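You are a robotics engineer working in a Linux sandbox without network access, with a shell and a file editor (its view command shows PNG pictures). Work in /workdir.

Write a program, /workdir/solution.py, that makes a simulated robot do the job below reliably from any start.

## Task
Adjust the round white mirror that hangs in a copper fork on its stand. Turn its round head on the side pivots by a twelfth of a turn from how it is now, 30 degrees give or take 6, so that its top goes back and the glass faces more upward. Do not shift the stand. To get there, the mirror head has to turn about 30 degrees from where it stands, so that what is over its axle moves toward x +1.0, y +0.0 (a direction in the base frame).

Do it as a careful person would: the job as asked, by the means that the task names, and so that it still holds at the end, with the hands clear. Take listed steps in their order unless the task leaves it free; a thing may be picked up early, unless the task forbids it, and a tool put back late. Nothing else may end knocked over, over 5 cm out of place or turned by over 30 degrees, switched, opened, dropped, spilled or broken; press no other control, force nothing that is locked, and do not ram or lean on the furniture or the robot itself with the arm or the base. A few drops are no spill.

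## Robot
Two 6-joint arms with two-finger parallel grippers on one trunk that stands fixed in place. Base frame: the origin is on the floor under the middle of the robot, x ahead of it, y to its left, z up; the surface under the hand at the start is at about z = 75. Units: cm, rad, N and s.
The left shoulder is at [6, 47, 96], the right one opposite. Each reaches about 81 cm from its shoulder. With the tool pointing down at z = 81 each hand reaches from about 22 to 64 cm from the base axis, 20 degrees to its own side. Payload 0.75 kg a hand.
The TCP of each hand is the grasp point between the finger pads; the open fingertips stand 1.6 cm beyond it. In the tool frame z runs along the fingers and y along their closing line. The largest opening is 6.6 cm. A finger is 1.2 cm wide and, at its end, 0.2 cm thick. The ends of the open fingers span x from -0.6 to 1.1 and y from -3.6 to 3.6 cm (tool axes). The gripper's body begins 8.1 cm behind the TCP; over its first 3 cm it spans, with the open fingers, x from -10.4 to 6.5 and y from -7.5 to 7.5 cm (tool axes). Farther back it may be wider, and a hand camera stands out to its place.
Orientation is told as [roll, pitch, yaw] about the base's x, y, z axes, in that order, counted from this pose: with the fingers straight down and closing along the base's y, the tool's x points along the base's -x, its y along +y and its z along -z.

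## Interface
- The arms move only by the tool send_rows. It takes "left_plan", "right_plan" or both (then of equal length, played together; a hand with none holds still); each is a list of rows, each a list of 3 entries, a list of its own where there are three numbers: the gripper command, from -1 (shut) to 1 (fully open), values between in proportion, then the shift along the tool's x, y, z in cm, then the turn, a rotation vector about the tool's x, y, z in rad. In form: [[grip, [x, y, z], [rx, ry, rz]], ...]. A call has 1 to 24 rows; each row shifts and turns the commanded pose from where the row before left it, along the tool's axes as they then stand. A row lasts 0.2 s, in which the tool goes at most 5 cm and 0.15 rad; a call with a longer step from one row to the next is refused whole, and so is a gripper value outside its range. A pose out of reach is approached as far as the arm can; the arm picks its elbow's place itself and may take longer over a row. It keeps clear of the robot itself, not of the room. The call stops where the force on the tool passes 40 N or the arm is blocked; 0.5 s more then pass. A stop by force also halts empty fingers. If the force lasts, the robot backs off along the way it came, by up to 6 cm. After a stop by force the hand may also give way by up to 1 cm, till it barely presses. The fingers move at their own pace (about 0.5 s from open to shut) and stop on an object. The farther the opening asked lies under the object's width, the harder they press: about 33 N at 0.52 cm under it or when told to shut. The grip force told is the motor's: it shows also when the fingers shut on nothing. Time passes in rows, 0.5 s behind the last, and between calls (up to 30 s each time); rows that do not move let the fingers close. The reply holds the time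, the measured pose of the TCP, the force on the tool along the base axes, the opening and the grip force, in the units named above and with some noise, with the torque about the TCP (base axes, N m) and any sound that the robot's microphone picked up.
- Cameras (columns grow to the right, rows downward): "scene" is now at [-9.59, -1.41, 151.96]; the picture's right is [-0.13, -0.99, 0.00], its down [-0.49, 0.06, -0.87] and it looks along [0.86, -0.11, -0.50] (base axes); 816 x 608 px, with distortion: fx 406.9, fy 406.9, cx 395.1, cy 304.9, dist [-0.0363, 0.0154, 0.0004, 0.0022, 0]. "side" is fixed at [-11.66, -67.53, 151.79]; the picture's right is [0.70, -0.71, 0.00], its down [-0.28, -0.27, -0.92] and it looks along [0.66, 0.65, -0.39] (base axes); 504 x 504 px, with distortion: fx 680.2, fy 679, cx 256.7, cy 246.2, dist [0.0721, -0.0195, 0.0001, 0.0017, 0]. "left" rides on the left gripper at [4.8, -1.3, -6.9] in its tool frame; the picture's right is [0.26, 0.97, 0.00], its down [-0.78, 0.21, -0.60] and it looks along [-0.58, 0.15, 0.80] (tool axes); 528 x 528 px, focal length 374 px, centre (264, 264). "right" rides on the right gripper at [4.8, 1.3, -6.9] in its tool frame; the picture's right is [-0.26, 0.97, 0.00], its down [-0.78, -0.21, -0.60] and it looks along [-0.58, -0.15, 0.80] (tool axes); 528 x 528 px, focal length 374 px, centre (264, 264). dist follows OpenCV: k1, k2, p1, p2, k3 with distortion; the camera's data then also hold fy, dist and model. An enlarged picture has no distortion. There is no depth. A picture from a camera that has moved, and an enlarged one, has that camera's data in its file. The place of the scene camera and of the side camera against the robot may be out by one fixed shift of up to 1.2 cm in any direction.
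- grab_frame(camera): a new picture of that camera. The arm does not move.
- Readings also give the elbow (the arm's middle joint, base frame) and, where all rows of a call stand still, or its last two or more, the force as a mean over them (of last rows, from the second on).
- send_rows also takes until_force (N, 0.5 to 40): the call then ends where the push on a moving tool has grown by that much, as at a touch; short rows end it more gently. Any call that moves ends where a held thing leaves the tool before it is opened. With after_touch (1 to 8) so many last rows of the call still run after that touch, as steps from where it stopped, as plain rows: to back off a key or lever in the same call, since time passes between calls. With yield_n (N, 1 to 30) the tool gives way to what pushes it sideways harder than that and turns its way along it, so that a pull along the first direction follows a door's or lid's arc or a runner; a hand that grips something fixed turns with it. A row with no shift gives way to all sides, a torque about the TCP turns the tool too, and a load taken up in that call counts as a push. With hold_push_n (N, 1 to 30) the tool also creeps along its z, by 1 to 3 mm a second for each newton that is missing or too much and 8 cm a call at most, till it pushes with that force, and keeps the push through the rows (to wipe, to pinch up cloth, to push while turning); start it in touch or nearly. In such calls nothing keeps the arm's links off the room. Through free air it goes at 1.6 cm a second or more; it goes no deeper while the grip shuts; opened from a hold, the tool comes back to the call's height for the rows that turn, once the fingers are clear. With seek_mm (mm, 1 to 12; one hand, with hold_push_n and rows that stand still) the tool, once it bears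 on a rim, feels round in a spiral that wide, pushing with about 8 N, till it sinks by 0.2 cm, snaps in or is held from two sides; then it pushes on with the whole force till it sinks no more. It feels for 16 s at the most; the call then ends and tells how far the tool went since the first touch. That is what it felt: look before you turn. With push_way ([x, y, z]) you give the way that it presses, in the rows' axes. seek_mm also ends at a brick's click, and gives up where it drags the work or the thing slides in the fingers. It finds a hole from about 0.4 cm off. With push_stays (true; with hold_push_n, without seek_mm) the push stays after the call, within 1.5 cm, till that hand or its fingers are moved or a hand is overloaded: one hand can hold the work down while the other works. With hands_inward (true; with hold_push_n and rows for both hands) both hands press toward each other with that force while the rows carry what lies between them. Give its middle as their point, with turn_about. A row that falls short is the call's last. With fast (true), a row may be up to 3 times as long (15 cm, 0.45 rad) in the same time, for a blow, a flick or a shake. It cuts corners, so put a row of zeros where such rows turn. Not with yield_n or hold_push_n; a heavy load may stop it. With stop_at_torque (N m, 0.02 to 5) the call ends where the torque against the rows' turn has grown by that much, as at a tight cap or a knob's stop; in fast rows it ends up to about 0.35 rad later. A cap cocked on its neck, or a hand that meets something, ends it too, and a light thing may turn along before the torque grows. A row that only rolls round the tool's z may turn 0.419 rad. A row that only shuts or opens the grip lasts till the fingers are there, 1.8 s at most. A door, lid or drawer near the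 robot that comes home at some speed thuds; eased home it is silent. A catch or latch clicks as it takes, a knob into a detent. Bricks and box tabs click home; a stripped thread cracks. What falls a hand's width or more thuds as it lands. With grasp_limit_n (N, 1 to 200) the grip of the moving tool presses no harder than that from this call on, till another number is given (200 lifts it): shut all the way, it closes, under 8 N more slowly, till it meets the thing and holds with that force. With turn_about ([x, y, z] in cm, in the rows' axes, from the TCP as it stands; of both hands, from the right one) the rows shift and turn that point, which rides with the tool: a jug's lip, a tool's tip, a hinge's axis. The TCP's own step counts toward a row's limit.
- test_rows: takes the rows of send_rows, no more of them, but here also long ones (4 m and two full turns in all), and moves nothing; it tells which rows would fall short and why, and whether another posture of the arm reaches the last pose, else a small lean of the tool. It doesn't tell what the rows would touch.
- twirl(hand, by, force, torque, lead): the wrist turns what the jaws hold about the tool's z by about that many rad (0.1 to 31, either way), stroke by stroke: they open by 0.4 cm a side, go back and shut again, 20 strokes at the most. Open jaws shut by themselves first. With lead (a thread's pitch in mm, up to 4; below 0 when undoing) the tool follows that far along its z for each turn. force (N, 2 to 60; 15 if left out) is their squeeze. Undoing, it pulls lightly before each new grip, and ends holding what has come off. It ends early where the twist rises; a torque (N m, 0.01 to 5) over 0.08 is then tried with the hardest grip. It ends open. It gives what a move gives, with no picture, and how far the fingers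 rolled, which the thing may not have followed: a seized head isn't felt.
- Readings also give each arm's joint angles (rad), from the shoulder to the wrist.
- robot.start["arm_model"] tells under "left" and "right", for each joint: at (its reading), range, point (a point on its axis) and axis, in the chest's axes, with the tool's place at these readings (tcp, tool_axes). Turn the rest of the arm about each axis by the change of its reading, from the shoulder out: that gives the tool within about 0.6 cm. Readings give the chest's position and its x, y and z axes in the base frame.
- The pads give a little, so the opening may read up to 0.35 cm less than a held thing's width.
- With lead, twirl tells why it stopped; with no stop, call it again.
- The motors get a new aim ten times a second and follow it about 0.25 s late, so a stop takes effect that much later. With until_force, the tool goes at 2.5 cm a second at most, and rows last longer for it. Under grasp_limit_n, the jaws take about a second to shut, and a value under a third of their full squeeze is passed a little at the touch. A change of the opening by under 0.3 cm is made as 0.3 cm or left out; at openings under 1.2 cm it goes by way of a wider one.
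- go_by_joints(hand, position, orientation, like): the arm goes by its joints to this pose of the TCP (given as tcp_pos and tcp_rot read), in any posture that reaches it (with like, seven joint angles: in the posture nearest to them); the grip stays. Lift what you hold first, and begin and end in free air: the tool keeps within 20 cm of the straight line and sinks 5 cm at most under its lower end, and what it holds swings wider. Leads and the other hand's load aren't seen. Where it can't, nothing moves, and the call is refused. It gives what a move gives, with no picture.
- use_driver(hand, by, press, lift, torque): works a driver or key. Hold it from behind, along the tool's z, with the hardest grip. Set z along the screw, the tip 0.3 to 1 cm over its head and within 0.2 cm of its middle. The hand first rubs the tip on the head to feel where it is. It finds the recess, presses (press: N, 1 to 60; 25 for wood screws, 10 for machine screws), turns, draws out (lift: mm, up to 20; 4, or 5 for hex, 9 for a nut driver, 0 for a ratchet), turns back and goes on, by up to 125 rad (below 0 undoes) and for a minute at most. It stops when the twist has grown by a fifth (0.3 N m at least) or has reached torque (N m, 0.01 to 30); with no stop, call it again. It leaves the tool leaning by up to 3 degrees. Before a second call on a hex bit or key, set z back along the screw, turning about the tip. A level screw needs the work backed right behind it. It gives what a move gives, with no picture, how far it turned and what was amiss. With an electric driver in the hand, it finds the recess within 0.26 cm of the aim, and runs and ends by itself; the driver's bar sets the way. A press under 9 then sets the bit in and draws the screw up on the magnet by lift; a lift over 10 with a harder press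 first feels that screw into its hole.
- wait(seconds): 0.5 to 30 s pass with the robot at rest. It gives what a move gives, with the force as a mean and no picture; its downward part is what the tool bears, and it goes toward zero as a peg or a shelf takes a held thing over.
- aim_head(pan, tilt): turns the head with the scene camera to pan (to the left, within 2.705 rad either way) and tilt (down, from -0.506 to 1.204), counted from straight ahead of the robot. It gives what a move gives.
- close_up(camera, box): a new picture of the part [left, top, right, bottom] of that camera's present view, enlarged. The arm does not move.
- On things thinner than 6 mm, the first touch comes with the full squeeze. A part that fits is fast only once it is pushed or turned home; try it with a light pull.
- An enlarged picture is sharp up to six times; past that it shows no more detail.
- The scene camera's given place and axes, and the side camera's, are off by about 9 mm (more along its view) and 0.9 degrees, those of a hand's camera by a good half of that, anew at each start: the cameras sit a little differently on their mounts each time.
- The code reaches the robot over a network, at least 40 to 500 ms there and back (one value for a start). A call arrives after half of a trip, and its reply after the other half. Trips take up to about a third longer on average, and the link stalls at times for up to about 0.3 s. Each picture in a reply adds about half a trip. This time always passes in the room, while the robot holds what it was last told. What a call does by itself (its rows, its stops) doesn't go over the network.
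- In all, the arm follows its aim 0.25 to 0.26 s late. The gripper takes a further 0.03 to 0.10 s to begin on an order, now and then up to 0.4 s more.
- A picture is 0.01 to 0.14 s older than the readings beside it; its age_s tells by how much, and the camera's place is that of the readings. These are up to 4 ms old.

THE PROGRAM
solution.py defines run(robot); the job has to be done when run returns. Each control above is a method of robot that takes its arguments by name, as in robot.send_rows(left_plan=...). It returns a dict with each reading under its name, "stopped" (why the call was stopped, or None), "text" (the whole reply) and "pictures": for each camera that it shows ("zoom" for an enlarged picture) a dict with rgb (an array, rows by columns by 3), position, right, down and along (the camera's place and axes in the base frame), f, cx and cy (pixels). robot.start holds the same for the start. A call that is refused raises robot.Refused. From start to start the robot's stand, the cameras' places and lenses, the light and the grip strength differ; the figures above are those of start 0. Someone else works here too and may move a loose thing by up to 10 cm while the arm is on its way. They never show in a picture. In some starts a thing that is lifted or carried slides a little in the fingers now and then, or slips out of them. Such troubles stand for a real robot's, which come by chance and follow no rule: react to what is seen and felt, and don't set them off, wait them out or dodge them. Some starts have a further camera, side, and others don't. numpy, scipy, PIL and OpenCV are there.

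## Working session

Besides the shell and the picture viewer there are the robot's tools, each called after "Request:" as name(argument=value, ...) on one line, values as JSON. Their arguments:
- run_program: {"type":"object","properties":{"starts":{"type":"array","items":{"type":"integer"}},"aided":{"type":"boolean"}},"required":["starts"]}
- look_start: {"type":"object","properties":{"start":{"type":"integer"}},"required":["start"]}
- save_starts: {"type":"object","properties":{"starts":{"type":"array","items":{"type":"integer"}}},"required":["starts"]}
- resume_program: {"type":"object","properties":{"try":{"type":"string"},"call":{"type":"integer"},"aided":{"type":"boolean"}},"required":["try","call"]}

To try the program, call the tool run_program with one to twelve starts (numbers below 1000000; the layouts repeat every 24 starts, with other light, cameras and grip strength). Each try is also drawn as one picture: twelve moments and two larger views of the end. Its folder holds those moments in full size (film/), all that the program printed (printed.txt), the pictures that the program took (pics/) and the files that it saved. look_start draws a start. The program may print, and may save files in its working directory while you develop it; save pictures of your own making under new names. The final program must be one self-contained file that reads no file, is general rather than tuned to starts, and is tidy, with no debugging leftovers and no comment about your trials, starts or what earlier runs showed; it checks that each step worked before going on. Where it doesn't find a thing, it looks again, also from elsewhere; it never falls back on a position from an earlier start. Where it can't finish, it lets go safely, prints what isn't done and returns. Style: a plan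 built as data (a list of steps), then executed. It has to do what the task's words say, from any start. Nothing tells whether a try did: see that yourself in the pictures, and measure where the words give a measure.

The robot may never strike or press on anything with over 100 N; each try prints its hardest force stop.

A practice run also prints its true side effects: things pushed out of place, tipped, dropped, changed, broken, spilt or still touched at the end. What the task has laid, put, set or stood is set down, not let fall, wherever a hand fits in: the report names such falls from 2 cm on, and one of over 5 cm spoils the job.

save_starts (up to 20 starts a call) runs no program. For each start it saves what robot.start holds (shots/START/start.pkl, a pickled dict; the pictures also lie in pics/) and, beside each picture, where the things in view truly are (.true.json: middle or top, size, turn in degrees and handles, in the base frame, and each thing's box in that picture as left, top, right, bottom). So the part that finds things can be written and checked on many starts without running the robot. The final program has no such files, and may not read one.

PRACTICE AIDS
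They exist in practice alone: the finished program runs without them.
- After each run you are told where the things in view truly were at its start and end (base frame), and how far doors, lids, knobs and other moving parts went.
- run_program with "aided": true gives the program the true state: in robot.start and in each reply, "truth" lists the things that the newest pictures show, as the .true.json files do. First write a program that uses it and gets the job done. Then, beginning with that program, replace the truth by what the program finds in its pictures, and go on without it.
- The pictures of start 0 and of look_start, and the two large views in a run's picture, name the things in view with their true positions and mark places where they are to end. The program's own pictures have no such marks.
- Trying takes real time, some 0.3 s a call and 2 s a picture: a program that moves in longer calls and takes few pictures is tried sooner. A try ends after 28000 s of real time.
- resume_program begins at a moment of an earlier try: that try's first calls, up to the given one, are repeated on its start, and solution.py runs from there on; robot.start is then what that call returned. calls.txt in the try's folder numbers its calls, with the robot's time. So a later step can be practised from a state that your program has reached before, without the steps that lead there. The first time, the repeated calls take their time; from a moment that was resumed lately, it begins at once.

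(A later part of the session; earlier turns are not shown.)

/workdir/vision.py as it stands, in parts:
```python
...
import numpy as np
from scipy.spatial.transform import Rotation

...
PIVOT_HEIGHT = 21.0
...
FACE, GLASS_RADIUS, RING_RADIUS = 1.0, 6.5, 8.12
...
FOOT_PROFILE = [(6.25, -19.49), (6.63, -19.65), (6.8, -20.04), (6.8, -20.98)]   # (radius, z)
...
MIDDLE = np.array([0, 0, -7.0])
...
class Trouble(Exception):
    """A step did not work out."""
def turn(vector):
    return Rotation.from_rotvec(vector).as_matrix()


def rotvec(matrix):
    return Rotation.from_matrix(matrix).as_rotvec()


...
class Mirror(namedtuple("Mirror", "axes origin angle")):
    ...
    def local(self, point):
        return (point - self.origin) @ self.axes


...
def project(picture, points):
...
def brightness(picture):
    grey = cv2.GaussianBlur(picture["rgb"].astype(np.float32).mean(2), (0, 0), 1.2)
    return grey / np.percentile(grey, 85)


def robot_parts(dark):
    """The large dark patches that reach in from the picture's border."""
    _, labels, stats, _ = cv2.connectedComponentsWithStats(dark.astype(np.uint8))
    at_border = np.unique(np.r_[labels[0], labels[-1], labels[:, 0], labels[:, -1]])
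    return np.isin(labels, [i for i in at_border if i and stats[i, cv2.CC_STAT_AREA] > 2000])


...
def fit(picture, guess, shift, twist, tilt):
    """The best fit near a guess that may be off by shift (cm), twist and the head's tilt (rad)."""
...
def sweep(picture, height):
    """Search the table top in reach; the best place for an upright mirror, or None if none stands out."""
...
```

```bash
cd /workdir; cat > motion.py <<'E'
# ---------------------------------------------------------------- the hands

TABLE_HEIGHT = 75.0
POINTING_DOWN = np.diag([-1.0, 1, -1])
FINGERTIP = np.array([-0.3, 0, 1.6])                 # the corner of the shut fingers that touches, tool frame
OPEN_CORNERS = np.array([[0.89, -3.35, 1.52], [0.89, 3.35, 1.52]])   # the corners nearest the hand's camera
JOINT_STIFFNESS = np.array([200, 210, np.inf, 210, 40, 60, 40]) * 100.0   # N cm / rad


def tool_axes(heading, dip, roll):
    """The tool's axes for fingers that point along heading, dip below level, and are rolled (degrees)."""
    pointing = Rotation.from_euler("yz", [dip - 90, heading], degrees=True).as_matrix()
    return pointing @ POINTING_DOWN @ turn(np.radians(roll) * Z)


class Hand:
    """One arm, moved by its fingertip, with the mirror's pose as this hand's own camera sees it."""

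    def __init__(self, robot, side):
        self.robot, self.side, self.reading = robot, side, robot.start
        self.aim = self.pose()
        self.grip = 1.0
        self.tip_offset = FINGERTIP
        self.mirror = None

    def pose(self):
        axes = Rotation.from_euler("xyz", self.reading[self.side + "_tcp_rot"]).as_matrix() @ POINTING_DOWN
        return np.array(self.reading[self.side + "_tcp_pos"]), axes

    def tip(self):
        position, axes = self.pose()
        return position + axes @ self.tip_offset

    def aimed_tip(self):
        return self.aim[0] + self.aim[1] @ self.tip_offset

    def force(self):
        return np.array(self.reading[self.side + "_force"])

    def move(self, tip, axes=None, row_length=3.0):
        """Take the fingertip straight to a place while the tool turns evenly."""
        start, start_axes = self.aimed_tip(), self.aim[1]
        twist = np.zeros(3) if axes is None else rotvec(axes @ start_axes.T)
        count = int(max(np.linalg.norm(tip - start) / row_length, np.linalg.norm(twist) / 0.12)) + 1
        rows = []
        for share in np.arange(1, count + 1) / count:
            (position, old), new = self.aim, turn(share * twist) @ start_axes
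            self.aim = start + share * (tip - start) - new @ self.tip_offset, new
            rows.append([self.grip, (old.T @ (self.aim[0] - position)).tolist(), rotvec(old.T @ new).tolist()])
        for first in range(0, count, 24):
            self.reading = self.robot.send_rows(**{self.side + "_plan": rows[first:first + 24]})
            if self.reading["stopped"]:
                self.aim = self.pose()
                raise Trouble(f"the {self.side} arm was stopped: {self.reading['stopped']}")

    def shift(self, by, row_length=1.0):
        self.move(self.aimed_tip() + by, row_length=row_length)

    def set_grip(self, grip):
        self.grip = grip
        self.shift(np.zeros(3))

    def give(self, force):
        """How far the aim has to lead the fingertip (shift, turn) for the soft joints to exert a force."""
        model = self.robot.start["arm_model"][self.side]
        angles = np.array(self.reading[self.side + "_joint angles"]) - model["at"]
        axes, origin, joints = np.eye(3), np.zeros(3), []
        for axis, point, angle in zip(np.array(model["axis"]), np.array(model["point"]), angles):
            joints.append((axes @ axis, origin + axes @ point))
            origin = origin + axes @ (point - turn(angle * axis) @ point)
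            axes = axes @ turn(angle * axis)
        tip = origin + axes @ (model["tcp"] + self.tip_offset @ np.array(model["tool_axes"]))
        jacobian = np.array([np.r_[np.cross(axis, tip - point), axis] for axis, point in joints])
        lead = (jacobian[:, :3] @ force / JOINT_STIFFNESS) @ jacobian
        return lead[:3], lead[3:]

    def bear(self, tip, axes, force, row_length=0.3):
        """Bear on something with a force, where the aim (tip, axes) would just touch it."""
        shift, twist = self.give(force)
        self.move(tip + shift, turn(twist) @ axes, row_length)

    def go_to_view(self, axes, subject, distance):
        """Place the hand's camera so that it looks at a point from a distance."""
        picture = self.robot.start["pictures"][self.side]
        start = Hand(self.robot, self.side).pose()
        along, place = start[1].T @ picture["along"], start[1].T @ (picture["position"] - start[0])
        self.move(subject + axes @ (self.tip_offset - place - distance * along), axes)

    def picture(self):
        self.reading = self.robot.grab_frame(camera=self.side)
        return self.reading["pictures"][self.side]

    def find_fingertips(self, picture):
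        """Measure where the open fingers are against the camera, which never sits quite the same."""
        earlier = self.robot.start["pictures"][self.side]
        rows, columns = np.nonzero(robot_parts(np.maximum(brightness(picture), brightness(earlier)) < 0.5))
        seen = []
        for inward in (1, -1):
            half = inward * (columns - picture["cx"]) < 0
            if not half.any():
                raise Trouble(f"the {self.side} fingers do not show in their camera")
            corner = np.argmax(0.7 * inward * columns[half] - rows[half])
            seen.append(columns[half][corner] + 1j * rows[half][corner])
        position, axes = self.pose()

        def misses(offset):
            return (project(picture, position + (OPEN_CORNERS + offset) @ axes.T) - seen).view(float)

        solved = least_squares(misses, np.zeros(3))
        if np.abs(solved.fun).max() > 5 or np.linalg.norm(solved.x) > 2.5:
            raise Trouble(f"the {self.side} fingertips are not where they should show")
        self.tip_offset = FINGERTIP + solved.x

    def look(self, shift, twist, tilt, picture=None):
        """Correct this hand's idea of the mirror; returns the fit."""
        found = fit(picture or self.picture(), self.mirror, shift, twist, tilt)
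        if found.agreement < 0.4 or found.score < 15:
            raise Trouble(f"the {self.side} camera does not see the mirror where it was")
        self.mirror = found.mirror
        return found


# ---------------------------------------------------------------- the job

WANTED_TURN = np.radians(30)
HOLD_AXES, HOLD_SPOT = tool_axes(-20, 46, 135), np.array([-5.8, 2.5, FOOT_PROFILE[0][1]])
PUSH_AXES, PUSH_SPOT = tool_axes(50, 40, 90), np.array([-FACE, 0, 7.6])
HOLD_FORCE = 31.0


class Job:
    def __init__(self, robot):
        self.robot = robot
        self.left, self.right = Hand(robot, "left"), Hand(robot, "right")
        self.mirror = None
        self.start_angle = None

    def close_up(self, shift, twist, tilt):
        height, width = self.view["rgb"].shape[:2]
        middle = self.mirror.point(MIDDLE)
        centre = project(self.view, middle)
        half = 17 * self.view["f"] / np.linalg.norm(middle - self.view["position"]) * (width / height + 1j)
        box = np.clip(np.array([centre - half, centre + half]).view(float), 0, [width, height] * 2)
        picture = self.robot.close_up(camera="scene", box=[int(edge) for edge in box])["pictures"]["zoom"]
        found = fit(picture, self.mirror, shift, twist, tilt)
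        if found.agreement < 0.4 or found.score < 80:
            raise Trouble("the head camera does not see the mirror where it was")
        self.mirror = found.mirror

    def aim_head(self, pan, tilt):
        self.robot.aim_head(pan=float(pan), tilt=float(tilt))
        self.view = self.robot.grab_frame(camera="scene")["pictures"]["scene"]

    def find_mirror(self):
        self.view = self.robot.start["pictures"]["scene"]
        self.mirror = sweep(self.view, TABLE_HEIGHT + PIVOT_HEIGHT)
        x, y, z = self.mirror.point(MIDDLE) - self.view["position"]
        self.aim_head(np.arctan2(y, x), np.arctan2(-z, np.hypot(x, y)))
        self.close_up(4, 0.08, 0.4)
        self.start_angle = self.mirror.angle

    def survey(self, hand, tool, subject, distance):
        hand.mirror = self.mirror
        hand.go_to_view(hand.mirror.axes @ tool, hand.mirror.point(subject), distance)
        picture = hand.picture()
        hand.find_fingertips(picture)
        hand.look(9, 0.06, 0.03, picture)

    def reach_foot(self):
        hand = self.left
        self.survey(hand, HOLD_AXES, [-2, 0, -15], 38)
        for back, up, grip, row_length in ((7, 2.5, 1.0, 2.5), (1, 2, -1.0, 1.0)):
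            hand.grip = grip
            hand.move(hand.mirror.point(HOLD_SPOT - back * HOLD_AXES[:, 2] + up * Z), hand.mirror.axes @ HOLD_AXES, row_length)
            hand.look(2, 0.02, 0.01)

    def hold_foot(self):
        hand = self.left
        hand.shift(hand.mirror.point(HOLD_SPOT + 0.7 * Z) - hand.tip(), 0.5)
        hand.shift(hand.mirror.point(HOLD_SPOT - 0.4 * Z) - hand.tip(), 0.3)
        self.hold = hand.aimed_tip(), hand.aim[1]
        push = 0
        for _ in range(8):
            missing = HOLD_FORCE - hand.force()[2]
            if missing < 1.5:
                break
            push += min(0.8 * missing, 7)
            hand.bear(*self.hold, -push * Z)
        hand.look(1.5, 0.02, 0.01)
        self.close_up(1.5, 0.02, 0.03)

    def reach_rim(self):
        hand = self.right
        self.survey(hand, PUSH_AXES, [0, 0, -4], 34)
        for gap, grip, row_length in ((5, 1.0, 2.0),):
            hand.grip = grip
            spot = turn(hand.mirror.angle * Y) @ (PUSH_SPOT - gap * X) + 2 * Z
            hand.move(hand.mirror.point(spot), hand.mirror.axes @ PUSH_AXES, row_length)
            hand.look(2, 0.02, 0.02)
        hand.grip = -1.0
        for gap in (2, 0.7):
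            hand.shift(hand.mirror.point(turn(hand.mirror.angle * Y) @ (PUSH_SPOT - gap * X)) - hand.tip(), 0.7)

    def push_head(self):
        hand, goal = self.right, self.start_angle + WANTED_TURN
        trail, axes = hand.aimed_tip() - hand.tip(), hand.aim[1]
        upright = self.mirror
        radius = np.linalg.norm(PUSH_SPOT)
        for _ in range(24):
            left_to_go = goal - self.mirror.angle
            if left_to_go < np.radians(1):
                break
            x, _, z = hand.mirror.local(hand.tip())
            tilt = turn((np.arctan2(x, z) - np.arctan2(PUSH_SPOT[0], PUSH_SPOT[2])) * Y)
            onward, inward = hand.mirror.axes @ tilt @ X, hand.mirror.axes @ tilt @ -Z
            way = onward + 0.3 * inward
            lead = (hand.aimed_tip() - trail - hand.tip()) @ onward + min(0.6, radius * left_to_go)
            force = lead / (hand.give(way)[0] @ onward)
            hand.bear(hand.mirror.point(tilt @ PUSH_SPOT) + trail, axes, force * way, 0.2)
            self.close_up(1, 0.02, 0.08)
            self.note(force, upright)
            if upright.local(self.mirror.origin)[0] > 1.0:
                break
        hand.move(hand.tip() + trail, axes, 0.5)

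    def note(self, force, upright):
        pass

    def clear_rim(self):
        hand = self.right
        hand.shift(hand.mirror.axes @ [-2, -1, 5])
        hand.shift(hand.mirror.axes @ [-8, -14, 6], 3)
        self.close_up(1.5, 0.02, 0.1)

    def release_foot(self):
        hand = self.left
        hand.move(*self.hold, 0.5)
        for _ in range(5):
            height = hand.mirror.local(hand.tip())[2] - HOLD_SPOT[2]
            if height > 0.8:
                break
            hand.shift((1.5 - height) * Z, 0.5)
        hand.shift(hand.mirror.axes @ (-4 * HOLD_AXES[:, 2] + 1.5 * Z))
        hand.shift(hand.mirror.axes @ (-12 * HOLD_AXES[:, 2] + 3 * Z), 3)
        self.close_up(1.5, 0.02, 0.1)


PLAN = [Job.find_mirror, Job.reach_foot, Job.hold_foot, Job.reach_rim, Job.push_head, Job.clear_rim, Job.release_foot]


def run(robot):
    job = Job(robot)
    for step in PLAN:
        step(job)
E
sed -i 's/^from scipy.spatial.transform import Rotation/from scipy.optimize import least_squares\nfrom scipy.spatial.transform import Rotation/' vision.py
cat > dev.py <<'E'


# ======== development wrapper
import pickle, sys
np.set_printoptions(precision=2, suppress=True, linewidth=220)
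_OUT=[]; _T={}; _D=[]
def _log(*a): _OUT.append(' '.join(str(x) for x in a))
def _tru():
    o=''
    if 'mirror head' in _T: o+=f"TRUE {_T['mirror head']['now']} {_T['mirror head']['centre']}"
    if 'lighted mirror' in _T: o+=f" yaw {_T['lighted mirror']['yaw']+90} tilt {_T['lighted mirror']['tilt']}"
    return o
class _Robot:
    def __init__(s,r): s.r=r; s.start=r.start; s.Refused=r.Refused
    def __getattr__(s,n):
        f=getattr(s.r,n)
        def g(**k):
            r=f(**k); _T.update({t['name']:t for t in r.get('truth',[])}); _T['last']=r; return r
        return g
_move=Hand.move
def _m(s,*a,**k):
    try: _move(s,*a,**k)
    finally:
        o='left' if s.side=='right' else 'right'
        _log(s.side[0],sys._getframe(1).f_code.co_name[:6],s.reading['time'],'tip',s.mirror.local(s.tip()) if s.mirror else s.tip(),'lead',s.aimed_tip()-s.tip(),np.degrees(rotvec(s.aim[1]@s.pose()[1].T)).round(0),'F',s.force().round(0),*(['Fl',np.round(s.reading[o+'_force'])] if o=='left' else []),_tru(),s.reading['stopped'] or '')
Hand.move=_m
_look=Hand.look
def _l(s,*a,**k):
    f=_look(s,*a,**k); _log('  LOOK',s.side,f'{f.score:.0f} {f.agreement:.2f} ang {np.degrees(f.mirror.angle):.1f} tip',s.mirror.local(s.tip()),'rot',np.degrees(rotvec(s.mirror.axes)).round(1),'off',s.tip_offset-FINGERTIP); return f
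Hand.look=_l
_cu=Job.close_up
def _c(s,*a,**k):
    r=_cu(s,*a,**k); _log(f'  ZOOM ang {np.degrees(s.mirror.angle):.1f}',s.mirror.origin,'rot',np.degrees(rotvec(s.mirror.axes)).round(1),'|',_tru()); return r
Job.close_up=_c
Job.note=lambda s,force,up:_log(f'  force {force:.1f} moved',up.local(s.mirror.origin))
_run=run
def run(robot):
    import traceback
    try: _run(_Robot(robot))
    except Exception: _log(traceback.format_exc()); print(traceback.format_exc()[-300:])
    open('log.txt','w').write('\n'.join(_OUT)+'\n')
E
cat vision.py motion.py dev.py > solution.py; python3 -c "import solution"
```

```text
(no output)
```

Request:
run_program(starts=[1], aided=true)

```text
start 1: the program ran to its end; ended at 9 s after 5 calls; force stops 0; side effects: none; picture: runs/010_start1/film.png
truly, at the start (base frame, cm): mirror head middle [46.2, -10.0, 96.0], turned to 0.0 degrees (shut 0.0, open 50.0); lid middle [50.0, 63.5, 87.7], turned -78.0 degrees; rinsing dish middle [47.5, 53.0, 77.3], turned -90.0 degrees; micellar water bottle middle [50.0, 63.5, 81.6], turned -78.0 degrees; lid middle [55.5, 41.5, 79.8], turned -70.0 degrees
truly, at the end (base frame, cm): mirror head middle [46.2, -10.0, 96.0], turned to 0.0 degrees (shut 0.0, open 50.0); powder compact lid middle [55.6, 16.2, 79.9], turned to 110.0 degrees (shut 0.0, open 125.0); lighted mirror cord middle [51.0, 0.5, 76.2]; powder compact middle [50.0, 17.0, 75.6], turned -98.0 degrees; lighted mirror middle [45.0, -10.0, 85.8], turned -90.0 degrees; mirror light button middle [41.0, -10.0, 76.8], slid to -0.0 (shut 0.0, open 0.2); lighted mirror plug middle [60.0, 5.0, 77.1], turned -90.0 degrees; swatch tile middle [47.0, 31.0, 75.3], turned -86.0 degrees; lipstick cap middle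 [60.0, 31.0, 80.1], turned -89.0 degrees; lipstick middle [60.0, 31.0, 78.3], turned -89.0 degrees; lid middle [55.5, 41.5, 79.8], turned -70.0 degrees
truly, parts that move: mirror head turns from 0 (shut) to 50 (open) degrees: 0 at the start, 0 to 0 on the way, 0 at the end; powder compact lid turns from 0 (shut) to 125 (open) degrees: 110 at the start, 110 to 110 on the way, 110 at the end; mirror light button slides from 0 (shut) to 2 (open) mm: -0 at the start, -0 to -0 on the way, -0 at the end
on, axes = self.pose()
                     ~~~~~~~~~^^
  File "solution.py", line 293, in pose
    axes = Rotation.from_euler("xyz", self.reading[self.side + "_tcp_rot"]).as_matrix() @ POINTING_DOWN
                                      ~~~~~~~~~~~~^^^^^^^^^^^^^^^^^^^^^^^^
KeyError: 'left_tcp_rot'
```

```bash
cd /workdir; python3 - <<'E'
s=open('motion.py').read()
s=s.replace('''        self.mirror = None

    def pose(self):''','''        self.mirror = None
        (position, axes), picture = self.aim, robot.start["pictures"][side]
        self.camera = {**picture, "position": (picture["position"] - position) @ axes,
                       **{name: picture[name] @ axes for name in ("right", "down", "along")}}   # in the tool frame

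    def pose(self):''')
s=s.replace('''        picture = self.robot.start["pictures"][self.side]
        start = Hand(self.robot, self.side).pose()
        along, place = start[1].T @ picture["along"], start[1].T @ (picture["position"] - start[0])
        self.move(subject + axes @ (self.tip_offset - place - distance * along), axes)
''','''        self.move(subject + axes @ (self.tip_offset - self.camera["position"] - distance * self.camera["along"]), axes)
''')
s=s.replace('''        self.reading = self.robot.grab_frame(camera=self.side)
        return self.reading["pictures"][self.side]''','''        return self.robot.grab_frame(camera=self.side)["pictures"][self.side]''')
s=s.replace('''        earlier = self.robot.start["pictures"][self.side]
''','').replace("brightness(earlier)","brightness(self.camera)")
s=s.replace('''        position, axes = self.pose()

        def misses(offset):
            return (project(picture, position + (OPEN_CORNERS + offset) @ axes.T) - seen).view(float)

        solved = least_squares(misses, np.zeros(3))''','''        solved = least_squares(lambda offset: (project(self.camera, OPEN_CORNERS + offset) - seen).view(float), np.zeros(3))''')
open('motion.py','w').write(s)
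E
cat vision.py motion.py dev.py > solution.py; python3 -c "import solution"
```

```text
(no output)
```

Request:
run_program(starts=[1], aided=true)

```text
start 1: the program ran to its end; ended at 78 s after 57 calls; force stops 0; side effects: none; picture: runs/011_start1/film.png
truly, at the start (base frame, cm): mirror head middle [46.2, -10.0, 96.0], turned to 0.0 degrees (shut 0.0, open 50.0); lid middle [50.0, 63.5, 87.7], turned -78.0 degrees; rinsing dish middle [47.5, 53.0, 77.3], turned -90.0 degrees; micellar water bottle middle [50.0, 63.5, 81.6], turned -78.0 degrees; lid middle [55.5, 41.5, 79.8], turned -70.0 degrees
truly, at the end (base frame, cm): mirror head middle [46.4, -10.1, 96.0], turned to 30.8 degrees (shut 0.0, open 50.0); mirror light button middle [41.2, -10.1, 76.8], slid to -0.0 (shut 0.0, open 0.2); lighted mirror middle [45.2, -10.1, 85.8], turned -89.0 degrees; lighted mirror cord middle [51.0, 0.5, 76.2]; powder compact middle [50.0, 17.0, 75.6], turned -98.0 degrees; lighted mirror plug middle [60.0, 5.0, 77.1], turned -90.0 degrees; powder compact lid middle [55.6, 16.2, 79.9], turned to 110.0 degrees (shut 0.0, open 125.0); swatch tile middle [47.0, 31.0, 75.3], turned -86.0 degrees
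truly, parts that move: mirror head turns from 0 (shut) to 50 (open) degrees: 0 at the start, 0 to 30.8 on the way, 30.8 at the end; powder compact lid turns from 0 (shut) to 125 (open) degrees: 110 at the start, 110 to 110 on the way, 110 at the end; mirror light button slides from 0 (shut) to 2 (open) mm: -0 at the start, -0 to -0 on the way, -0 at the end; locking flap turns from 0 (shut) to 100 (open) degrees: -0 at the start, -0 to -0 on the way, -0 at the end
```

```bash
cd /workdir; cat runs/011_start1/log.txt
```

```text
  ZOOM ang -0.7 [47.08 -9.14 95.13] rot [0.3 0.2 0.1] | TRUE 0.0 [46.2, -10.0, 96.0]
l go_to_ 8.4 tip [-5.46 17.73  6.75] lead [ 0.27 -0.46  0.17] [-1. -0. -0.] F [-9. 10. -3.] TRUE 0.0 [46.2, -10.0, 96.0] yaw 0.0 tilt 0 
  LOOK left 164 0.58 ang 0.1 tip [-5.48 17.16  7.12] rot [-2.6  6.1  4.3] off [-0.22 -0.01  0.21]
l reach_ 12.0 tip [-10.16   4.6  -12.23] lead [-0.15 -0.44  0.31] [-1.  0.  0.] F [-6. 17.  2.] TRUE 0.0 [46.2, -10.0, 96.0] yaw 0.0 tilt 0 
  LOOK left 65 0.68 ang 0.1 tip [-11.86   2.22 -11.54] rot [-1.6  5.7  4.8] off [-0.22 -0.01  0.21]
l reach_ 14.8 tip [ -6.47   3.1  -16.93] lead [ 0.07 -0.36  0.17] [-1.  0. -0.] F [-8. 14.  5.] TRUE 0.0 [46.2, -10.0, 96.0] yaw 0.0 tilt 0 
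  LOOK left 31 0.59 ang 0.1 tip [ -7.26   3.35 -17.61] rot [-1.7  5.3  4.8] off [-0.22 -0.01  0.21]
l shift 17.1 tip [ -5.69   2.59 -19.05] lead [-0.01 -0.45  0.44] [-1.  0. -0.] F [-9. 16.  6.] TRUE 0.0 [46.2, -10.0, 96.0] yaw 0.0 tilt 0 
l shift 18.4 tip [ -5.53   2.37 -19.36] lead [-0.33 -0.36 -0.06] [-1.  1. -0.] F [-8. 18. 10.] TRUE 0.0 [46.3, -10.1, 96.0] yaw 0.0 tilt 0 
l bear 20.5 tip [ -5.48   2.25 -19.39] lead [-0.89  0.57 -1.88] [1. 2. 1.] F [ 1. -2. 13.] TRUE 0.0 [46.3, -10.1, 96.0] yaw 0.0 tilt 0 
l bear 22.6 tip [ -5.49   2.24 -19.4 ] lead [-1.36  1.39 -3.73] [3. 3. 1.] F [-4. 11. 21.] TRUE 0.0 [46.3, -10.1, 96.0] yaw 0.0 tilt 0 
l bear 24.7 tip [ -5.48   2.24 -19.41] lead [-1.87  2.19 -5.57] [4. 4. 1.] F [-5.  8. 31.] TRUE 0.0 [46.3, -10.1, 96.0] yaw 0.0 tilt 0 
  LOOK left 25 0.55 ang 0.1 tip [ -5.62   2.46 -19.58] rot [-1.9  5.2  4.8] off [-0.22 -0.01  0.21]
  ZOOM ang -0.9 [47.2  -9.26 95.12] rot [0.3 0.2 0.4] | TRUE 0.0 [46.3, -10.1, 96.0] yaw 0.0 tilt 0
r go_to_ 29.3 tip [-18.97   0.1   10.99] lead [ 0.12  0.28 -0.03] [ 1. -0.  0.] F [-2. -4.  3.] Fl [-4.  5. 30.] TRUE 0.0 [46.3, -10.1, 96.0] yaw 0.0 tilt 0 
  LOOK right 241 0.68 ang -1.3 tip [-17.49   0.37  10.2 ] rot [2.3 0.4 0.8] off [-0.65 -0.27  0.18]
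r reach_ 32.3 tip [-6.49 -0.2   9.07] lead [0.32 0.18 0.4 ] [ 1.  0. -0.] F [-8. -7. -2.] Fl [-4.  6. 31.] TRUE 0.0 [46.3, -10.1, 96.0] yaw 0.0 tilt 0 
  LOOK right 185 0.66 ang -0.8 tip [-7.04  0.35  8.56] rot [ 2.6 -1.  -1. ] off [-0.65 -0.27  0.18]
r shift 34.8 tip [-3.02  0.02  7.61] lead [0.22 0.17 0.34] [ 1. -0. -0.] F [-13.  -9.  -5.] Fl [-2.  4. 30.] TRUE 0.0 [46.3, -10.1, 96.0] yaw 0.0 tilt 0 
r shift 35.9 tip [-1.89  0.04  7.55] lead [0.3  0.13 0.36] [ 1. -0. -0.] F [-14.  -9.  -5.] Fl [-2.  4. 30.] TRUE 0.0 [46.3, -10.1, 96.0] yaw 0.0 tilt 0 
r bear 37.5 tip [-1.38 -0.29  7.29] lead [0.41 0.09 0.57] [ 1. -1. -0.] F [-12.  -9.  -2.] Fl [-3.  3. 31.] TRUE 0.0 [46.3, -10.1, 96.0] yaw 0.0 tilt 0 
  ZOOM ang -0.8 [47.22 -9.25 95.13] rot [0.3 0.3 0.4] | TRUE 0.0 [46.3, -10.1, 96.0] yaw 0.0 tilt 0
  force 4.8 moved [0.02 0.01 0.01]
r bear 39.5 tip [-0.8  -0.29  7.32] lead [ 0.4  -0.01  0.55] [ 1. -0. -0.] F [-13.  -7.  -3.] Fl [-3.  3. 30.] TRUE 0.0 [46.3, -10.1, 96.0] yaw 0.0 tilt 0 
  ZOOM ang -0.8 [47.22 -9.25 95.12] rot [0.3 0.3 0.4] | TRUE 0.0 [46.3, -10.1, 96.0] yaw 0.0 tilt 0
  force 6.3 moved [0.02 0.01 0.  ]
r bear 41.5 tip [-0.78 -0.06  7.22] lead [ 0.93 -0.28  0.59] [ 1. -1. -1.] F [-21. -12.  -6.] Fl [-3.  1. 30.] TRUE 0.0 [46.3, -10.1, 96.0] yaw 0.0 tilt 0 
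  ZOOM ang -0.7 [47.2  -9.26 95.13] rot [0.3 0.3 0.4] | TRUE 0.1 [46.3, -10.1, 96.0] yaw 0.0 tilt 0
  force 6.4 moved [0.   0.01 0.01]
r bear 43.7 tip [-0.71  0.1   7.18] lead [ 1.4  -0.79  0.5 ] [ 1. -1. -2.] F [-22.  -7.  -3.] Fl [ 2. -3. 30.] TRUE 0.5 [46.3, -10.1, 96.0] yaw 0.0 tilt 0 
  ZOOM ang -0.3 [47.22 -9.25 95.12] rot [0.2 0.3 0.3] | TRUE 0.5 [46.3, -10.1, 96.0] yaw 0.0 tilt 0
  force 11.1 moved [ 0.02  0.01 -0.  ]
r bear 45.8 tip [-0.35 -0.01  6.9 ] lead [ 1.58 -0.99  0.63] [ 1. -1. -2.] F [-24.  -9.  -3.] Fl [ 1. -2. 29.] TRUE 3.4 [46.3, -10.1, 96.0] yaw 0.0 tilt 0 
  ZOOM ang 2.7 [47.23 -9.25 95.12] rot [0.3 0.3 0.4] | TRUE 3.5 [46.3, -10.1, 96.0] yaw 0.0 tilt 0
  force 15.4 moved [0.03 0.01 0.  ]
r bear 47.8 tip [ 0.2  -0.05  6.83] lead [ 1.51 -1.11  0.43] [ 1. -1. -2.] F [-24.  -9.  -4.] Fl [ 1. -2. 30.] TRUE 8.0 [46.3, -10.1, 96.0] yaw 0.0 tilt 0 
  ZOOM ang 7.5 [47.23 -9.25 95.1 ] rot [0.3 0.2 0.4] | TRUE 8.0 [46.3, -10.1, 96.0] yaw 0.0 tilt 0
  force 17.3 moved [ 0.04  0.01 -0.02]
r bear 49.7 tip [ 0.62 -0.09  6.56] lead [ 1.53 -1.09  0.31] [ 0. -1. -2.] F [-26.  -8.  -3.] Fl [ 1. -3. 28.] TRUE 12.0 [46.3, -10.1, 96.0] yaw 0.0 tilt 0 
  ZOOM ang 12.1 [47.25 -9.25 95.07] rot [0.2 0.2 0.4] | TRUE 12.0 [46.3, -10.1, 96.0] yaw 0.0 tilt 0
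  force 17.2 moved [ 0.05  0.01 -0.05]
r bear 51.7 tip [1.1  0.01 6.46] lead [ 1.43 -1.23  0.05] [ 0. -1. -2.] F [-25.  -8.  -3.] Fl [ 2. -2. 31.] TRUE 16.1 [46.3, -10.1, 96.0] yaw 0.0 tilt 0 
  ZOOM ang 15.8 [47.27 -9.26 95.07] rot [0.3 0.2 0.5] | TRUE 16.1 [46.3, -10.1, 96.0] yaw 0.0 tilt 0
  force 17.3 moved [ 0.07  0.01 -0.05]
r bear 53.6 tip [1.44 0.06 6.12] lead [ 1.46 -1.24  0.02] [ 0. -0. -2.] F [-26.  -8.  -1.] Fl [ 2. -1. 28.] TRUE 19.7 [46.3, -10.1, 96.0] yaw 0.0 tilt 0 
  ZOOM ang 19.4 [47.24 -9.25 95.06] rot [0.2 0.1 0.4] | TRUE 19.8 [46.3, -10.1, 96.0] yaw 0.0 tilt 0
  force 16.5 moved [ 0.04  0.01 -0.06]
r bear 55.5 tip [1.65 0.08 5.93] lead [ 1.57 -1.25 -0.13] [ 0. -0. -2.] F [-25.  -8.   1.] Fl [ 2. -2. 30.] TRUE 22.2 [46.3, -10.1, 96.0] yaw 0.0 tilt 0 
  ZOOM ang 22.4 [47.23 -9.25 95.08] rot [0.2 0.  0.5] | TRUE 22.5 [46.3, -10.1, 96.0] yaw 0.0 tilt 0
  force 16.3 moved [ 0.03  0.01 -0.04]
r bear 57.5 tip [2.16 0.07 5.75] lead [ 1.34 -1.3  -0.33] [-0. -0. -2.] F [-23.  -6.   3.] Fl [ 1. -3. 30.] TRUE 27.2 [46.3, -10.1, 96.0] yaw 0.0 tilt 0 
  ZOOM ang 26.8 [47.2  -9.25 95.11] rot [0.2 0.  0.5] | TRUE 27.2 [46.3, -10.1, 96.0] yaw 0.0 tilt 0
  force 17.3 moved [-0.    0.02 -0.01]
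r bear 59.5 tip [2.46 0.07 5.65] lead [ 1.23 -0.96 -0.16] [-0. -0. -1.] F [-24.  -8.   1.] Fl [ 1. -3. 30.] TRUE 29.9 [46.3, -10.1, 96.0] yaw 0.0 tilt 0 
  ZOOM ang 29.4 [47.21 -9.25 95.09] rot [0.2 0.  0.5] | TRUE 30.0 [46.3, -10.1, 96.0] yaw 0.0 tilt 0
  force 12.9 moved [ 0.01  0.01 -0.03]
r push_h 61.6 tip [2.68 0.39 5.7 ] lead [ 0.08 -0.19  0.3 ] [ 1. -0. -0.] F [2. 1. 9.] Fl [ 2. -3. 28.] TRUE 30.8 [46.4, -10.0, 96.0] yaw 1.0 tilt 0 
r shift 63.5 tip [ 1.13 -0.74  8.71] lead [-0.41 -0.15  2.28] [ 2. -1.  0.] F [ 4.  3. -7.] Fl [ 1. -2. 29.] TRUE 30.8 [46.4, -10.1, 96.0] yaw 1.0 tilt 0 
r shift 65.4 tip [ -6.9  -14.6   16.32] lead [-0.35 -0.2   0.67] [ 1. -0.  0.] F [11.  7.  6.] Fl [ 2. -3. 30.] TRUE 30.8 [46.4, -10.1, 96.0] yaw 1.0 tilt 0 
  ZOOM ang 30.4 [47.31 -9.21 95.08] rot [ 0.2 -0.   1. ] | TRUE 30.8 [46.4, -10.1, 96.0] yaw 1.0 tilt 0
l releas 69.4 tip [ -5.56   2.43 -19.54] lead [-0.46 -0.2  -0.05] [-1.  1.  0.] F [-5. 11.  6.] TRUE 30.8 [46.4, -10.1, 96.0] yaw 1.0 tilt 0 
l shift 70.9 tip [ -5.76   2.61 -19.54] lead [-0.25 -0.37  1.5 ] [-1.  0.  0.] F [  8. -16.  -5.] TRUE 30.8 [46.4, -10.1, 96.0] yaw 1.0 tilt 0 
l shift 72.4 tip [ -6.     3.01 -19.37] lead [ 0.02 -0.75  2.86] [-3. -1. -0.] F [  7. -14. -10.] TRUE 30.8 [46.4, -10.1, 96.0] yaw 1.0 tilt 0 
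l shift 73.7 tip [ -6.13   3.07 -18.09] lead [ 0.03 -0.85  2.96] [-3. -1. -0.] F [ 4. -6. -9.] TRUE 30.8 [46.4, -10.1, 96.0] yaw 1.0 tilt 0 
l shift 75.6 tip [ -8.41   3.59 -13.42] lead [-0.36 -0.45  2.68] [-2. -0. -0.] F [  9. -18.  -8.] TRUE 30.8 [46.4, -10.1, 96.0] yaw 1.0 tilt 0 
l shift 77.3 tip [-16.3    5.89  -1.17] lead [-0.4   0.08  2.05] [-2.  0. -0.] F [  6. -18.  -2.] TRUE 30.8 [46.4, -10.1, 96.0] yaw 1.0 tilt 0 
  ZOOM ang 30.3 [47.29 -9.21 95.09] rot [0.2 0.2 1.1] | TRUE 30.8 [46.4, -10.1, 96.0] yaw 1.0 tilt 0
```

```bash
cd /workdir && cat vision.py
```

```text
"""Tilt the head of a stand mirror back by 30 degrees without shifting its stand.

The stand is light and the pivots are stiff, so the left fingertip holds the foot down while the
right fingertip pushes the top of the rim back. An outline model of the mirror, fitted to the
pictures, places both hands and measures the head's angle. Units: cm, rad, N.
"""
from collections import namedtuple

import cv2
import numpy as np
from scipy.optimize import least_squares
from scipy.spatial.transform import Rotation

# The mirror, in its own frame: origin between the pivots, x to the back, y to the left, z up.
PIVOT_HEIGHT = 21.0
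HEAD_PROFILE = [(8.14, 1.01), (8.56, 0.56), (8.43, -0.64)]   # (radius, toward the front)
FACE, GLASS_RADIUS, RING_RADIUS = 1.0, 6.5, 8.12
FORK = [(0, 9.44, 0.5), (0, 9.44, -7.3), (0, 4.83, -10.89),
        (0, -4.83, -10.89), (0, -9.44, -7.3), (0, -9.44, 0.5)]
FORK_RADIUS = 0.4
POST, POST_RADIUS = [(0, 0, -11.4), (0, 0, -19.4)], 0.75
FOOT_CENTRE = np.array([-1.2, 0, 0])
FOOT_PROFILE = [(6.25, -19.49), (6.63, -19.65), (6.8, -20.04), (6.8, -20.98)]   # (radius, z)
BUTTON, BUTTON_RADIUS = np.array([-5.2, 0, -19.2]), 0.81
MIDDLE = np.array([0, 0, -7.0])

# How an edge shows in a picture.
STEP, VALLEY, COPPER, DARK = range(4)

X, Y, Z = np.eye(3)


class Trouble(Exception):
    """A step did not work out."""


def turn(vector):
    return Rotation.from_rotvec(vector).as_matrix()


def rotvec(matrix):
    return Rotation.from_matrix(matrix).as_rotvec()


def unit(v):
    return v / np.linalg.norm(v, axis=-1, keepdims=True)


class Mirror(namedtuple("Mirror", "axes origin angle")):
    """Where the stand is, and how far the head is tilted back in it."""

    def point(self, local):
        return self.origin + np.asarray(local) @ self.axes.T

    def local(self, point):
        return (point - self.origin) @ self.axes


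# ---------------------------------------------------------------- the mirror's outline
# An edge sample is three vectors: its place, its tangent and its outward direction.

def circle(centre, axes, radius, count):
    angles = (np.arange(count) + 0.5) * 2 * np.pi / count
    out = np.outer(np.cos(angles), axes[0]) + np.outer(np.sin(angles), axes[1])
    return np.stack([centre + radius * out, np.cross(axes[2], out), out], 1)


def tube(corners, radius, eye):
    """Both flanks of a bent tube."""
    samples = []
    for a, b in zip(np.array(corners[:-1]), np.array(corners[1:])):
        length, along = np.linalg.norm(b - a), unit(b - a)
        spine = a + np.outer(np.linspace(0.7, length - 0.7, int(length / 0.6)), along)
        across = unit(np.cross(along, spine - eye))
        for out in (across, -across):
            samples.append(np.stack([spine + radius * out, np.tile(along, (len(spine), 1)), out], 1))
    return np.concatenate(samples)


def silhouette(centre, axes, profile, eye, count):
    """The contour of a convex turned body: where a face in sight meets one out of sight."""
    rings = np.stack([circle(centre + height * axes[2], axes, radius, count) for radius, height in profile])
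    slopes = np.diff(profile, axis=0)
    facing = np.vstack([[0, 1], np.c_[-slopes[:, 1], slopes[:, 0]], [0, -1]])
    normals = facing[:, 0, None, None] * rings[0, :, 2] + facing[:, 1, None, None] * axes[2]
    in_sight = (normals * (eye - np.concatenate([rings[:1], rings])[:, :, 0])).sum(-1) > 0
    return rings[in_sight[1:] != in_sight[:-1]]


def outline(angle, eye):
    """The edge samples in sight of the eye, their kinds, and which of them belong to the head."""
    tilt = turn(angle * Y)
    front = -tilt @ X
    axes = np.array([tilt @ Z, Y, front])
    head = [silhouette(np.zeros(3), axes, HEAD_PROFILE, eye, 80)]
    if unit(eye) @ front > 0.25:
        head += [circle(FACE * front, axes, GLASS_RADIUS, 64), circle(FACE * front, axes, RING_RADIUS, 40)]
    foot = silhouette(FOOT_CENTRE, np.eye(3), FOOT_PROFILE, eye, 72)
    on_table = foot[:, 0, 2] < FOOT_PROFILE[-1][1] + 0.1
    parts = [(np.concatenate(head), STEP), (tube(FORK, FORK_RADIUS, eye), COPPER),
             (tube(POST, POST_RADIUS, eye), STEP), (foot[~on_table], STEP), (foot[on_table], VALLEY),
             (circle(BUTTON, np.eye(3), BUTTON_RADIUS, 24), DARK)]
    samples = np.concatenate([part for part, _ in parts])
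    kinds = np.concatenate([np.full(len(part), kind) for part, kind in parts])
    of_head = np.arange(len(samples)) < len(parts[0][0])
    places, behind_head = samples[:, 0], np.zeros(len(samples), bool)
    for depth in (-0.6, 0.2, FACE):
        share = (depth - places @ front) / ((eye - places) @ front + 1e-9)
        crossing = places + share[:, None] * (eye - places)
        behind_head |= (share > 0) & (share < 1) & (np.linalg.norm(crossing, axis=1) < HEAD_PROFILE[1][0] + 0.1)
    shown = of_head | ~behind_head
    return samples[shown], kinds[shown], of_head[shown]


# ---------------------------------------------------------------- fitting the outline to a picture
# Pixels and directions in a picture are complex numbers: column + 1j * row.

Drawing = namedtuple("Drawing", "places pixels normals kinds of_head")
Fit = namedtuple("Fit", "mirror score agreement")


def project(picture, points):
    ray = points - picture["position"]
    depth = np.maximum(ray @ picture["along"], 1e-3)
    x, y = ray @ picture["right"] / depth, ray @ picture["down"] / depth
    if picture.get("dist") is not None:
        k1, k2, p1, p2, k3 = picture["dist"]
        r2 = np.minimum(x * x + y * y, 4)
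        radial = 1 + r2 * (k1 + r2 * (k2 + r2 * k3))
        x, y = (x * radial + 2 * p1 * x * y + p2 * (r2 + 2 * x * x),
                y * radial + 2 * p2 * x * y + p1 * (r2 + 2 * y * y))
    column = picture["cx"] + picture["f"] * x - 0.5
    row = picture["cy"] + picture.get("fy", picture["f"]) * y - 0.5
    return column + 1j * row


def draw(picture, mirror):
    samples, kinds, of_head = outline(mirror.angle, mirror.local(picture["position"]))
    places = mirror.point(samples[:, 0])
    pixels = project(picture, places)
    along, out = (project(picture, places + 0.05 * samples[:, i] @ mirror.axes.T) - pixels for i in (1, 2))
    normals = 1j * along / (np.abs(along) + 1e-9)
    normals *= np.where((normals * out.conj()).real < 0, -1, 1)
    return Drawing(places, pixels, normals, kinds, of_head)


def brightness(picture):
    grey = cv2.GaussianBlur(picture["rgb"].astype(np.float32).mean(2), (0, 0), 1.2)
    return grey / np.percentile(grey, 85)


def robot_parts(dark):
    """The large dark patches that reach in from the picture's border."""
    _, labels, stats, _ = cv2.connectedComponentsWithStats(dark.astype(np.uint8))
    at_border = np.unique(np.r_[labels[0], labels[-1], labels[:, 0], labels[:, -1]])
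    return np.isin(labels, [i for i in at_border if i and stats[i, cv2.CC_STAT_AREA] > 2000])


def edge_maps(picture, blur, pixels_per_cm):
    """Strength and direction of each kind of edge; zero where the robot is in the way."""
    rgb = picture["rgb"].astype(np.float32)
    log = np.log(cv2.GaussianBlur(rgb, (0, 0), blur) + 0.1 * rgb.mean())
    grey, warmth = log.mean(2), log[..., 0] - log[..., 2]

    def gradient(image):
        return (cv2.Sobel(image, -1, 1, 0) + 1j * cv2.Sobel(image, -1, 0, 1)) * blur * 0.31

    def saturate(value, level):
        return value / (np.abs(value) + level)

    lighter, warmer = gradient(grey), gradient(warmth)
    width = 0.25 * pixels_per_cm
    soft = cv2.GaussianBlur(grey, (0, 0), width)
    bend = cv2.Sobel(soft, -1, 2, 0) - cv2.Sobel(soft, -1, 0, 2) + 2j * cv2.Sobel(soft, -1, 1, 1)
    maps = np.stack([saturate(np.sqrt(lighter ** 2 + 2 * warmer ** 2), 0.04),
                     saturate(bend * (width ** 2 + blur ** 2) / 4, 0.03),
                     saturate(0.3 * lighter * np.minimum(1, np.abs(warmer) / 0.05) - warmer, 0.1),
                     saturate(lighter, 0.25)], -1).astype(np.complex64)
    maps[..., STEP] *= np.exp(1j * np.angle(maps[..., STEP]))
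    free = (~robot_parts(brightness(picture) < 0.45)).astype(np.uint8)
    room = cv2.distanceTransform(free, cv2.DIST_L2, 3)
    maps[room < 2 * blur + 2] = 0
    maps[room < 2 * blur + 3 * width, VALLEY] = 0
    return maps


def response(maps, drawing, shift=0):
    """How well each sample, moved by shift, lies on an edge of its kind (-1 to 1)."""
    pixels, normals = drawing.pixels + shift, drawing.normals
    column, row = np.rint(pixels.real).astype(int), np.rint(pixels.imag).astype(int)
    inside = (column >= 2) & (column < maps.shape[1] - 2) & (row >= 2) & (row < maps.shape[0] - 2)
    wanted = np.where(drawing.kinds <= VALLEY, normals ** 2, normals)
    return (maps[row * inside, column * inside, drawing.kinds] * wanted.conj()).real * inside


def improve(picture, maps, pixels_per_cm, mirror, reach, guess, spread):
    """One least-squares step toward the edges within reach (cm), held back by the guess."""
    drawing = draw(picture, mirror)
    window = max(reach * pixels_per_cm, 1.3)
    offsets = np.linspace(-2.5, 2.5, max(int(7 * window), 15) | 1)[:, None] * window
    strength = np.maximum(response(maps, drawing, offsets * drawing.normals), 0)
    near = np.exp(-0.5 * (offsets / window) ** 2)
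    pull = strength ** 6 * near
    errors = (offsets * pull).sum(0) / (pull.sum(0) + 1e-18)
    weights = (strength ** 2 * near).max(0) / ((reach + 0.1) * pixels_per_cm) ** 2
    arms = drawing.places - mirror.origin
    motions = [X, Y, Z, *(np.cross(axis, arms) for axis in (X, Y, Z)),
               np.cross(mirror.axes @ Y, arms) * drawing.of_head[:, None]]
    moved = np.array([project(picture, drawing.places + 1e-3 * motion) for motion in motions])
    slopes = ((moved - drawing.pixels) * drawing.normals.conj()).real * 1e3
    to_guess = np.r_[guess.origin - mirror.origin, rotvec(guess.axes @ mirror.axes.T), guess.angle - mirror.angle]
    step = np.linalg.solve((slopes * weights) @ slopes.T + np.diag(spread ** -2.0),
                           (slopes * weights) @ errors + to_guess / spread ** 2)
    return Mirror(turn(step[3:6]) @ mirror.axes, mirror.origin + step[:3], mirror.angle + step[6])


def fit(picture, guess, shift, twist, tilt):
    """The best fit near a guess that may be off by shift (cm), twist and the head's tilt (rad)."""
    spread = np.array([shift / 2] * 3 + [twist] * 3 + [tilt])
    middle = guess.point(MIDDLE)
    ray, distance = unit(middle - picture["position"]), np.linalg.norm(middle - picture["position"])
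    pixels_per_cm = picture["f"] / distance
    coarse = edge_maps(picture, max(0.2 * pixels_per_cm, 1.5), pixels_per_cm)
    fine = edge_maps(picture, max(0.08 * pixels_per_cm, 1.0), pixels_per_cm)

    steps = np.arange(-shift, shift + 0.01, 0.3)
    grid = (steps[:, None] + 1j * steps).ravel()
    candidates = []
    for farther in (-shift / 3, 0, shift / 3):
        for roll in (turn(ray * twist * share) for share in (-1, 0, 1)):
            for angle in guess.angle + np.linspace(-tilt, tilt, 2 * int(tilt / 0.1) + 3)[1:-1]:
                mirror = Mirror(roll @ guess.axes, middle + roll @ (guess.origin - middle) + farther * ray, angle)
                scores = response(coarse, draw(picture, mirror), grid[:, None] * pixels_per_cm).sum(1)
                best = grid[scores.argmax()] * (ray @ picture["along"])
                aside = best.real * picture["right"] + best.imag * picture["down"]
                candidates.append((scores.max(), mirror._replace(origin=mirror.origin + aside)))
    candidates.sort(key=lambda candidate: -candidate[0])

    fits = []
    for rank, (_, mirror) in enumerate(candidates[:6]):
        for reach in np.repeat([0.5, 0.35, 0.25, 0.18, 0.13, 0.1][rank % 2 * 2:], 4):
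            mirror = improve(picture, coarse if reach > 0.3 else fine, pixels_per_cm, mirror, reach, guess, spread)
        found = response(fine, draw(picture, mirror))
        fits.append(Fit(mirror, found.sum(), found.sum() / max(np.count_nonzero(found), 1)))
    return max(fits, key=lambda each: each.score)


def sweep(picture, height):
    """Search the table top in reach; the best place for an upright mirror, or None if none stands out."""
    maps = edge_maps(picture, 1.5, picture["f"] / 85)
    steps = np.arange(-6, 6, 0.5)
    grid = np.stack(np.meshgrid(steps, steps, [0]), -1).reshape(-1, 3)
    found = []
    for x in range(30, 85, 12):
        for y in range(-48, 49, 12):
            for yaw in (-0.3, 0, 0.3):
                mirror = Mirror(turn(yaw * Z), np.array([x, y, height]), 0.0)
                drawing = Drawing(*(field[::2] for field in draw(picture, mirror)))
                slopes = np.array([project(picture, drawing.places + axis) - drawing.pixels for axis in (X, Y, Z)])
                scores = response(maps, drawing, grid @ slopes) @ np.where(drawing.kinds >= COPPER, 3.0, 1.0)
                found.append((scores.max(), mirror._replace(origin=mirror.origin + grid[scores.argmax()])))
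    score, mirror = max(found, key=lambda each: each[0])
    elsewhere = max(other for other, place in found if np.linalg.norm(place.origin - mirror.origin) > 14)
    return mirror if score > 1.3 * elsewhere else None
```

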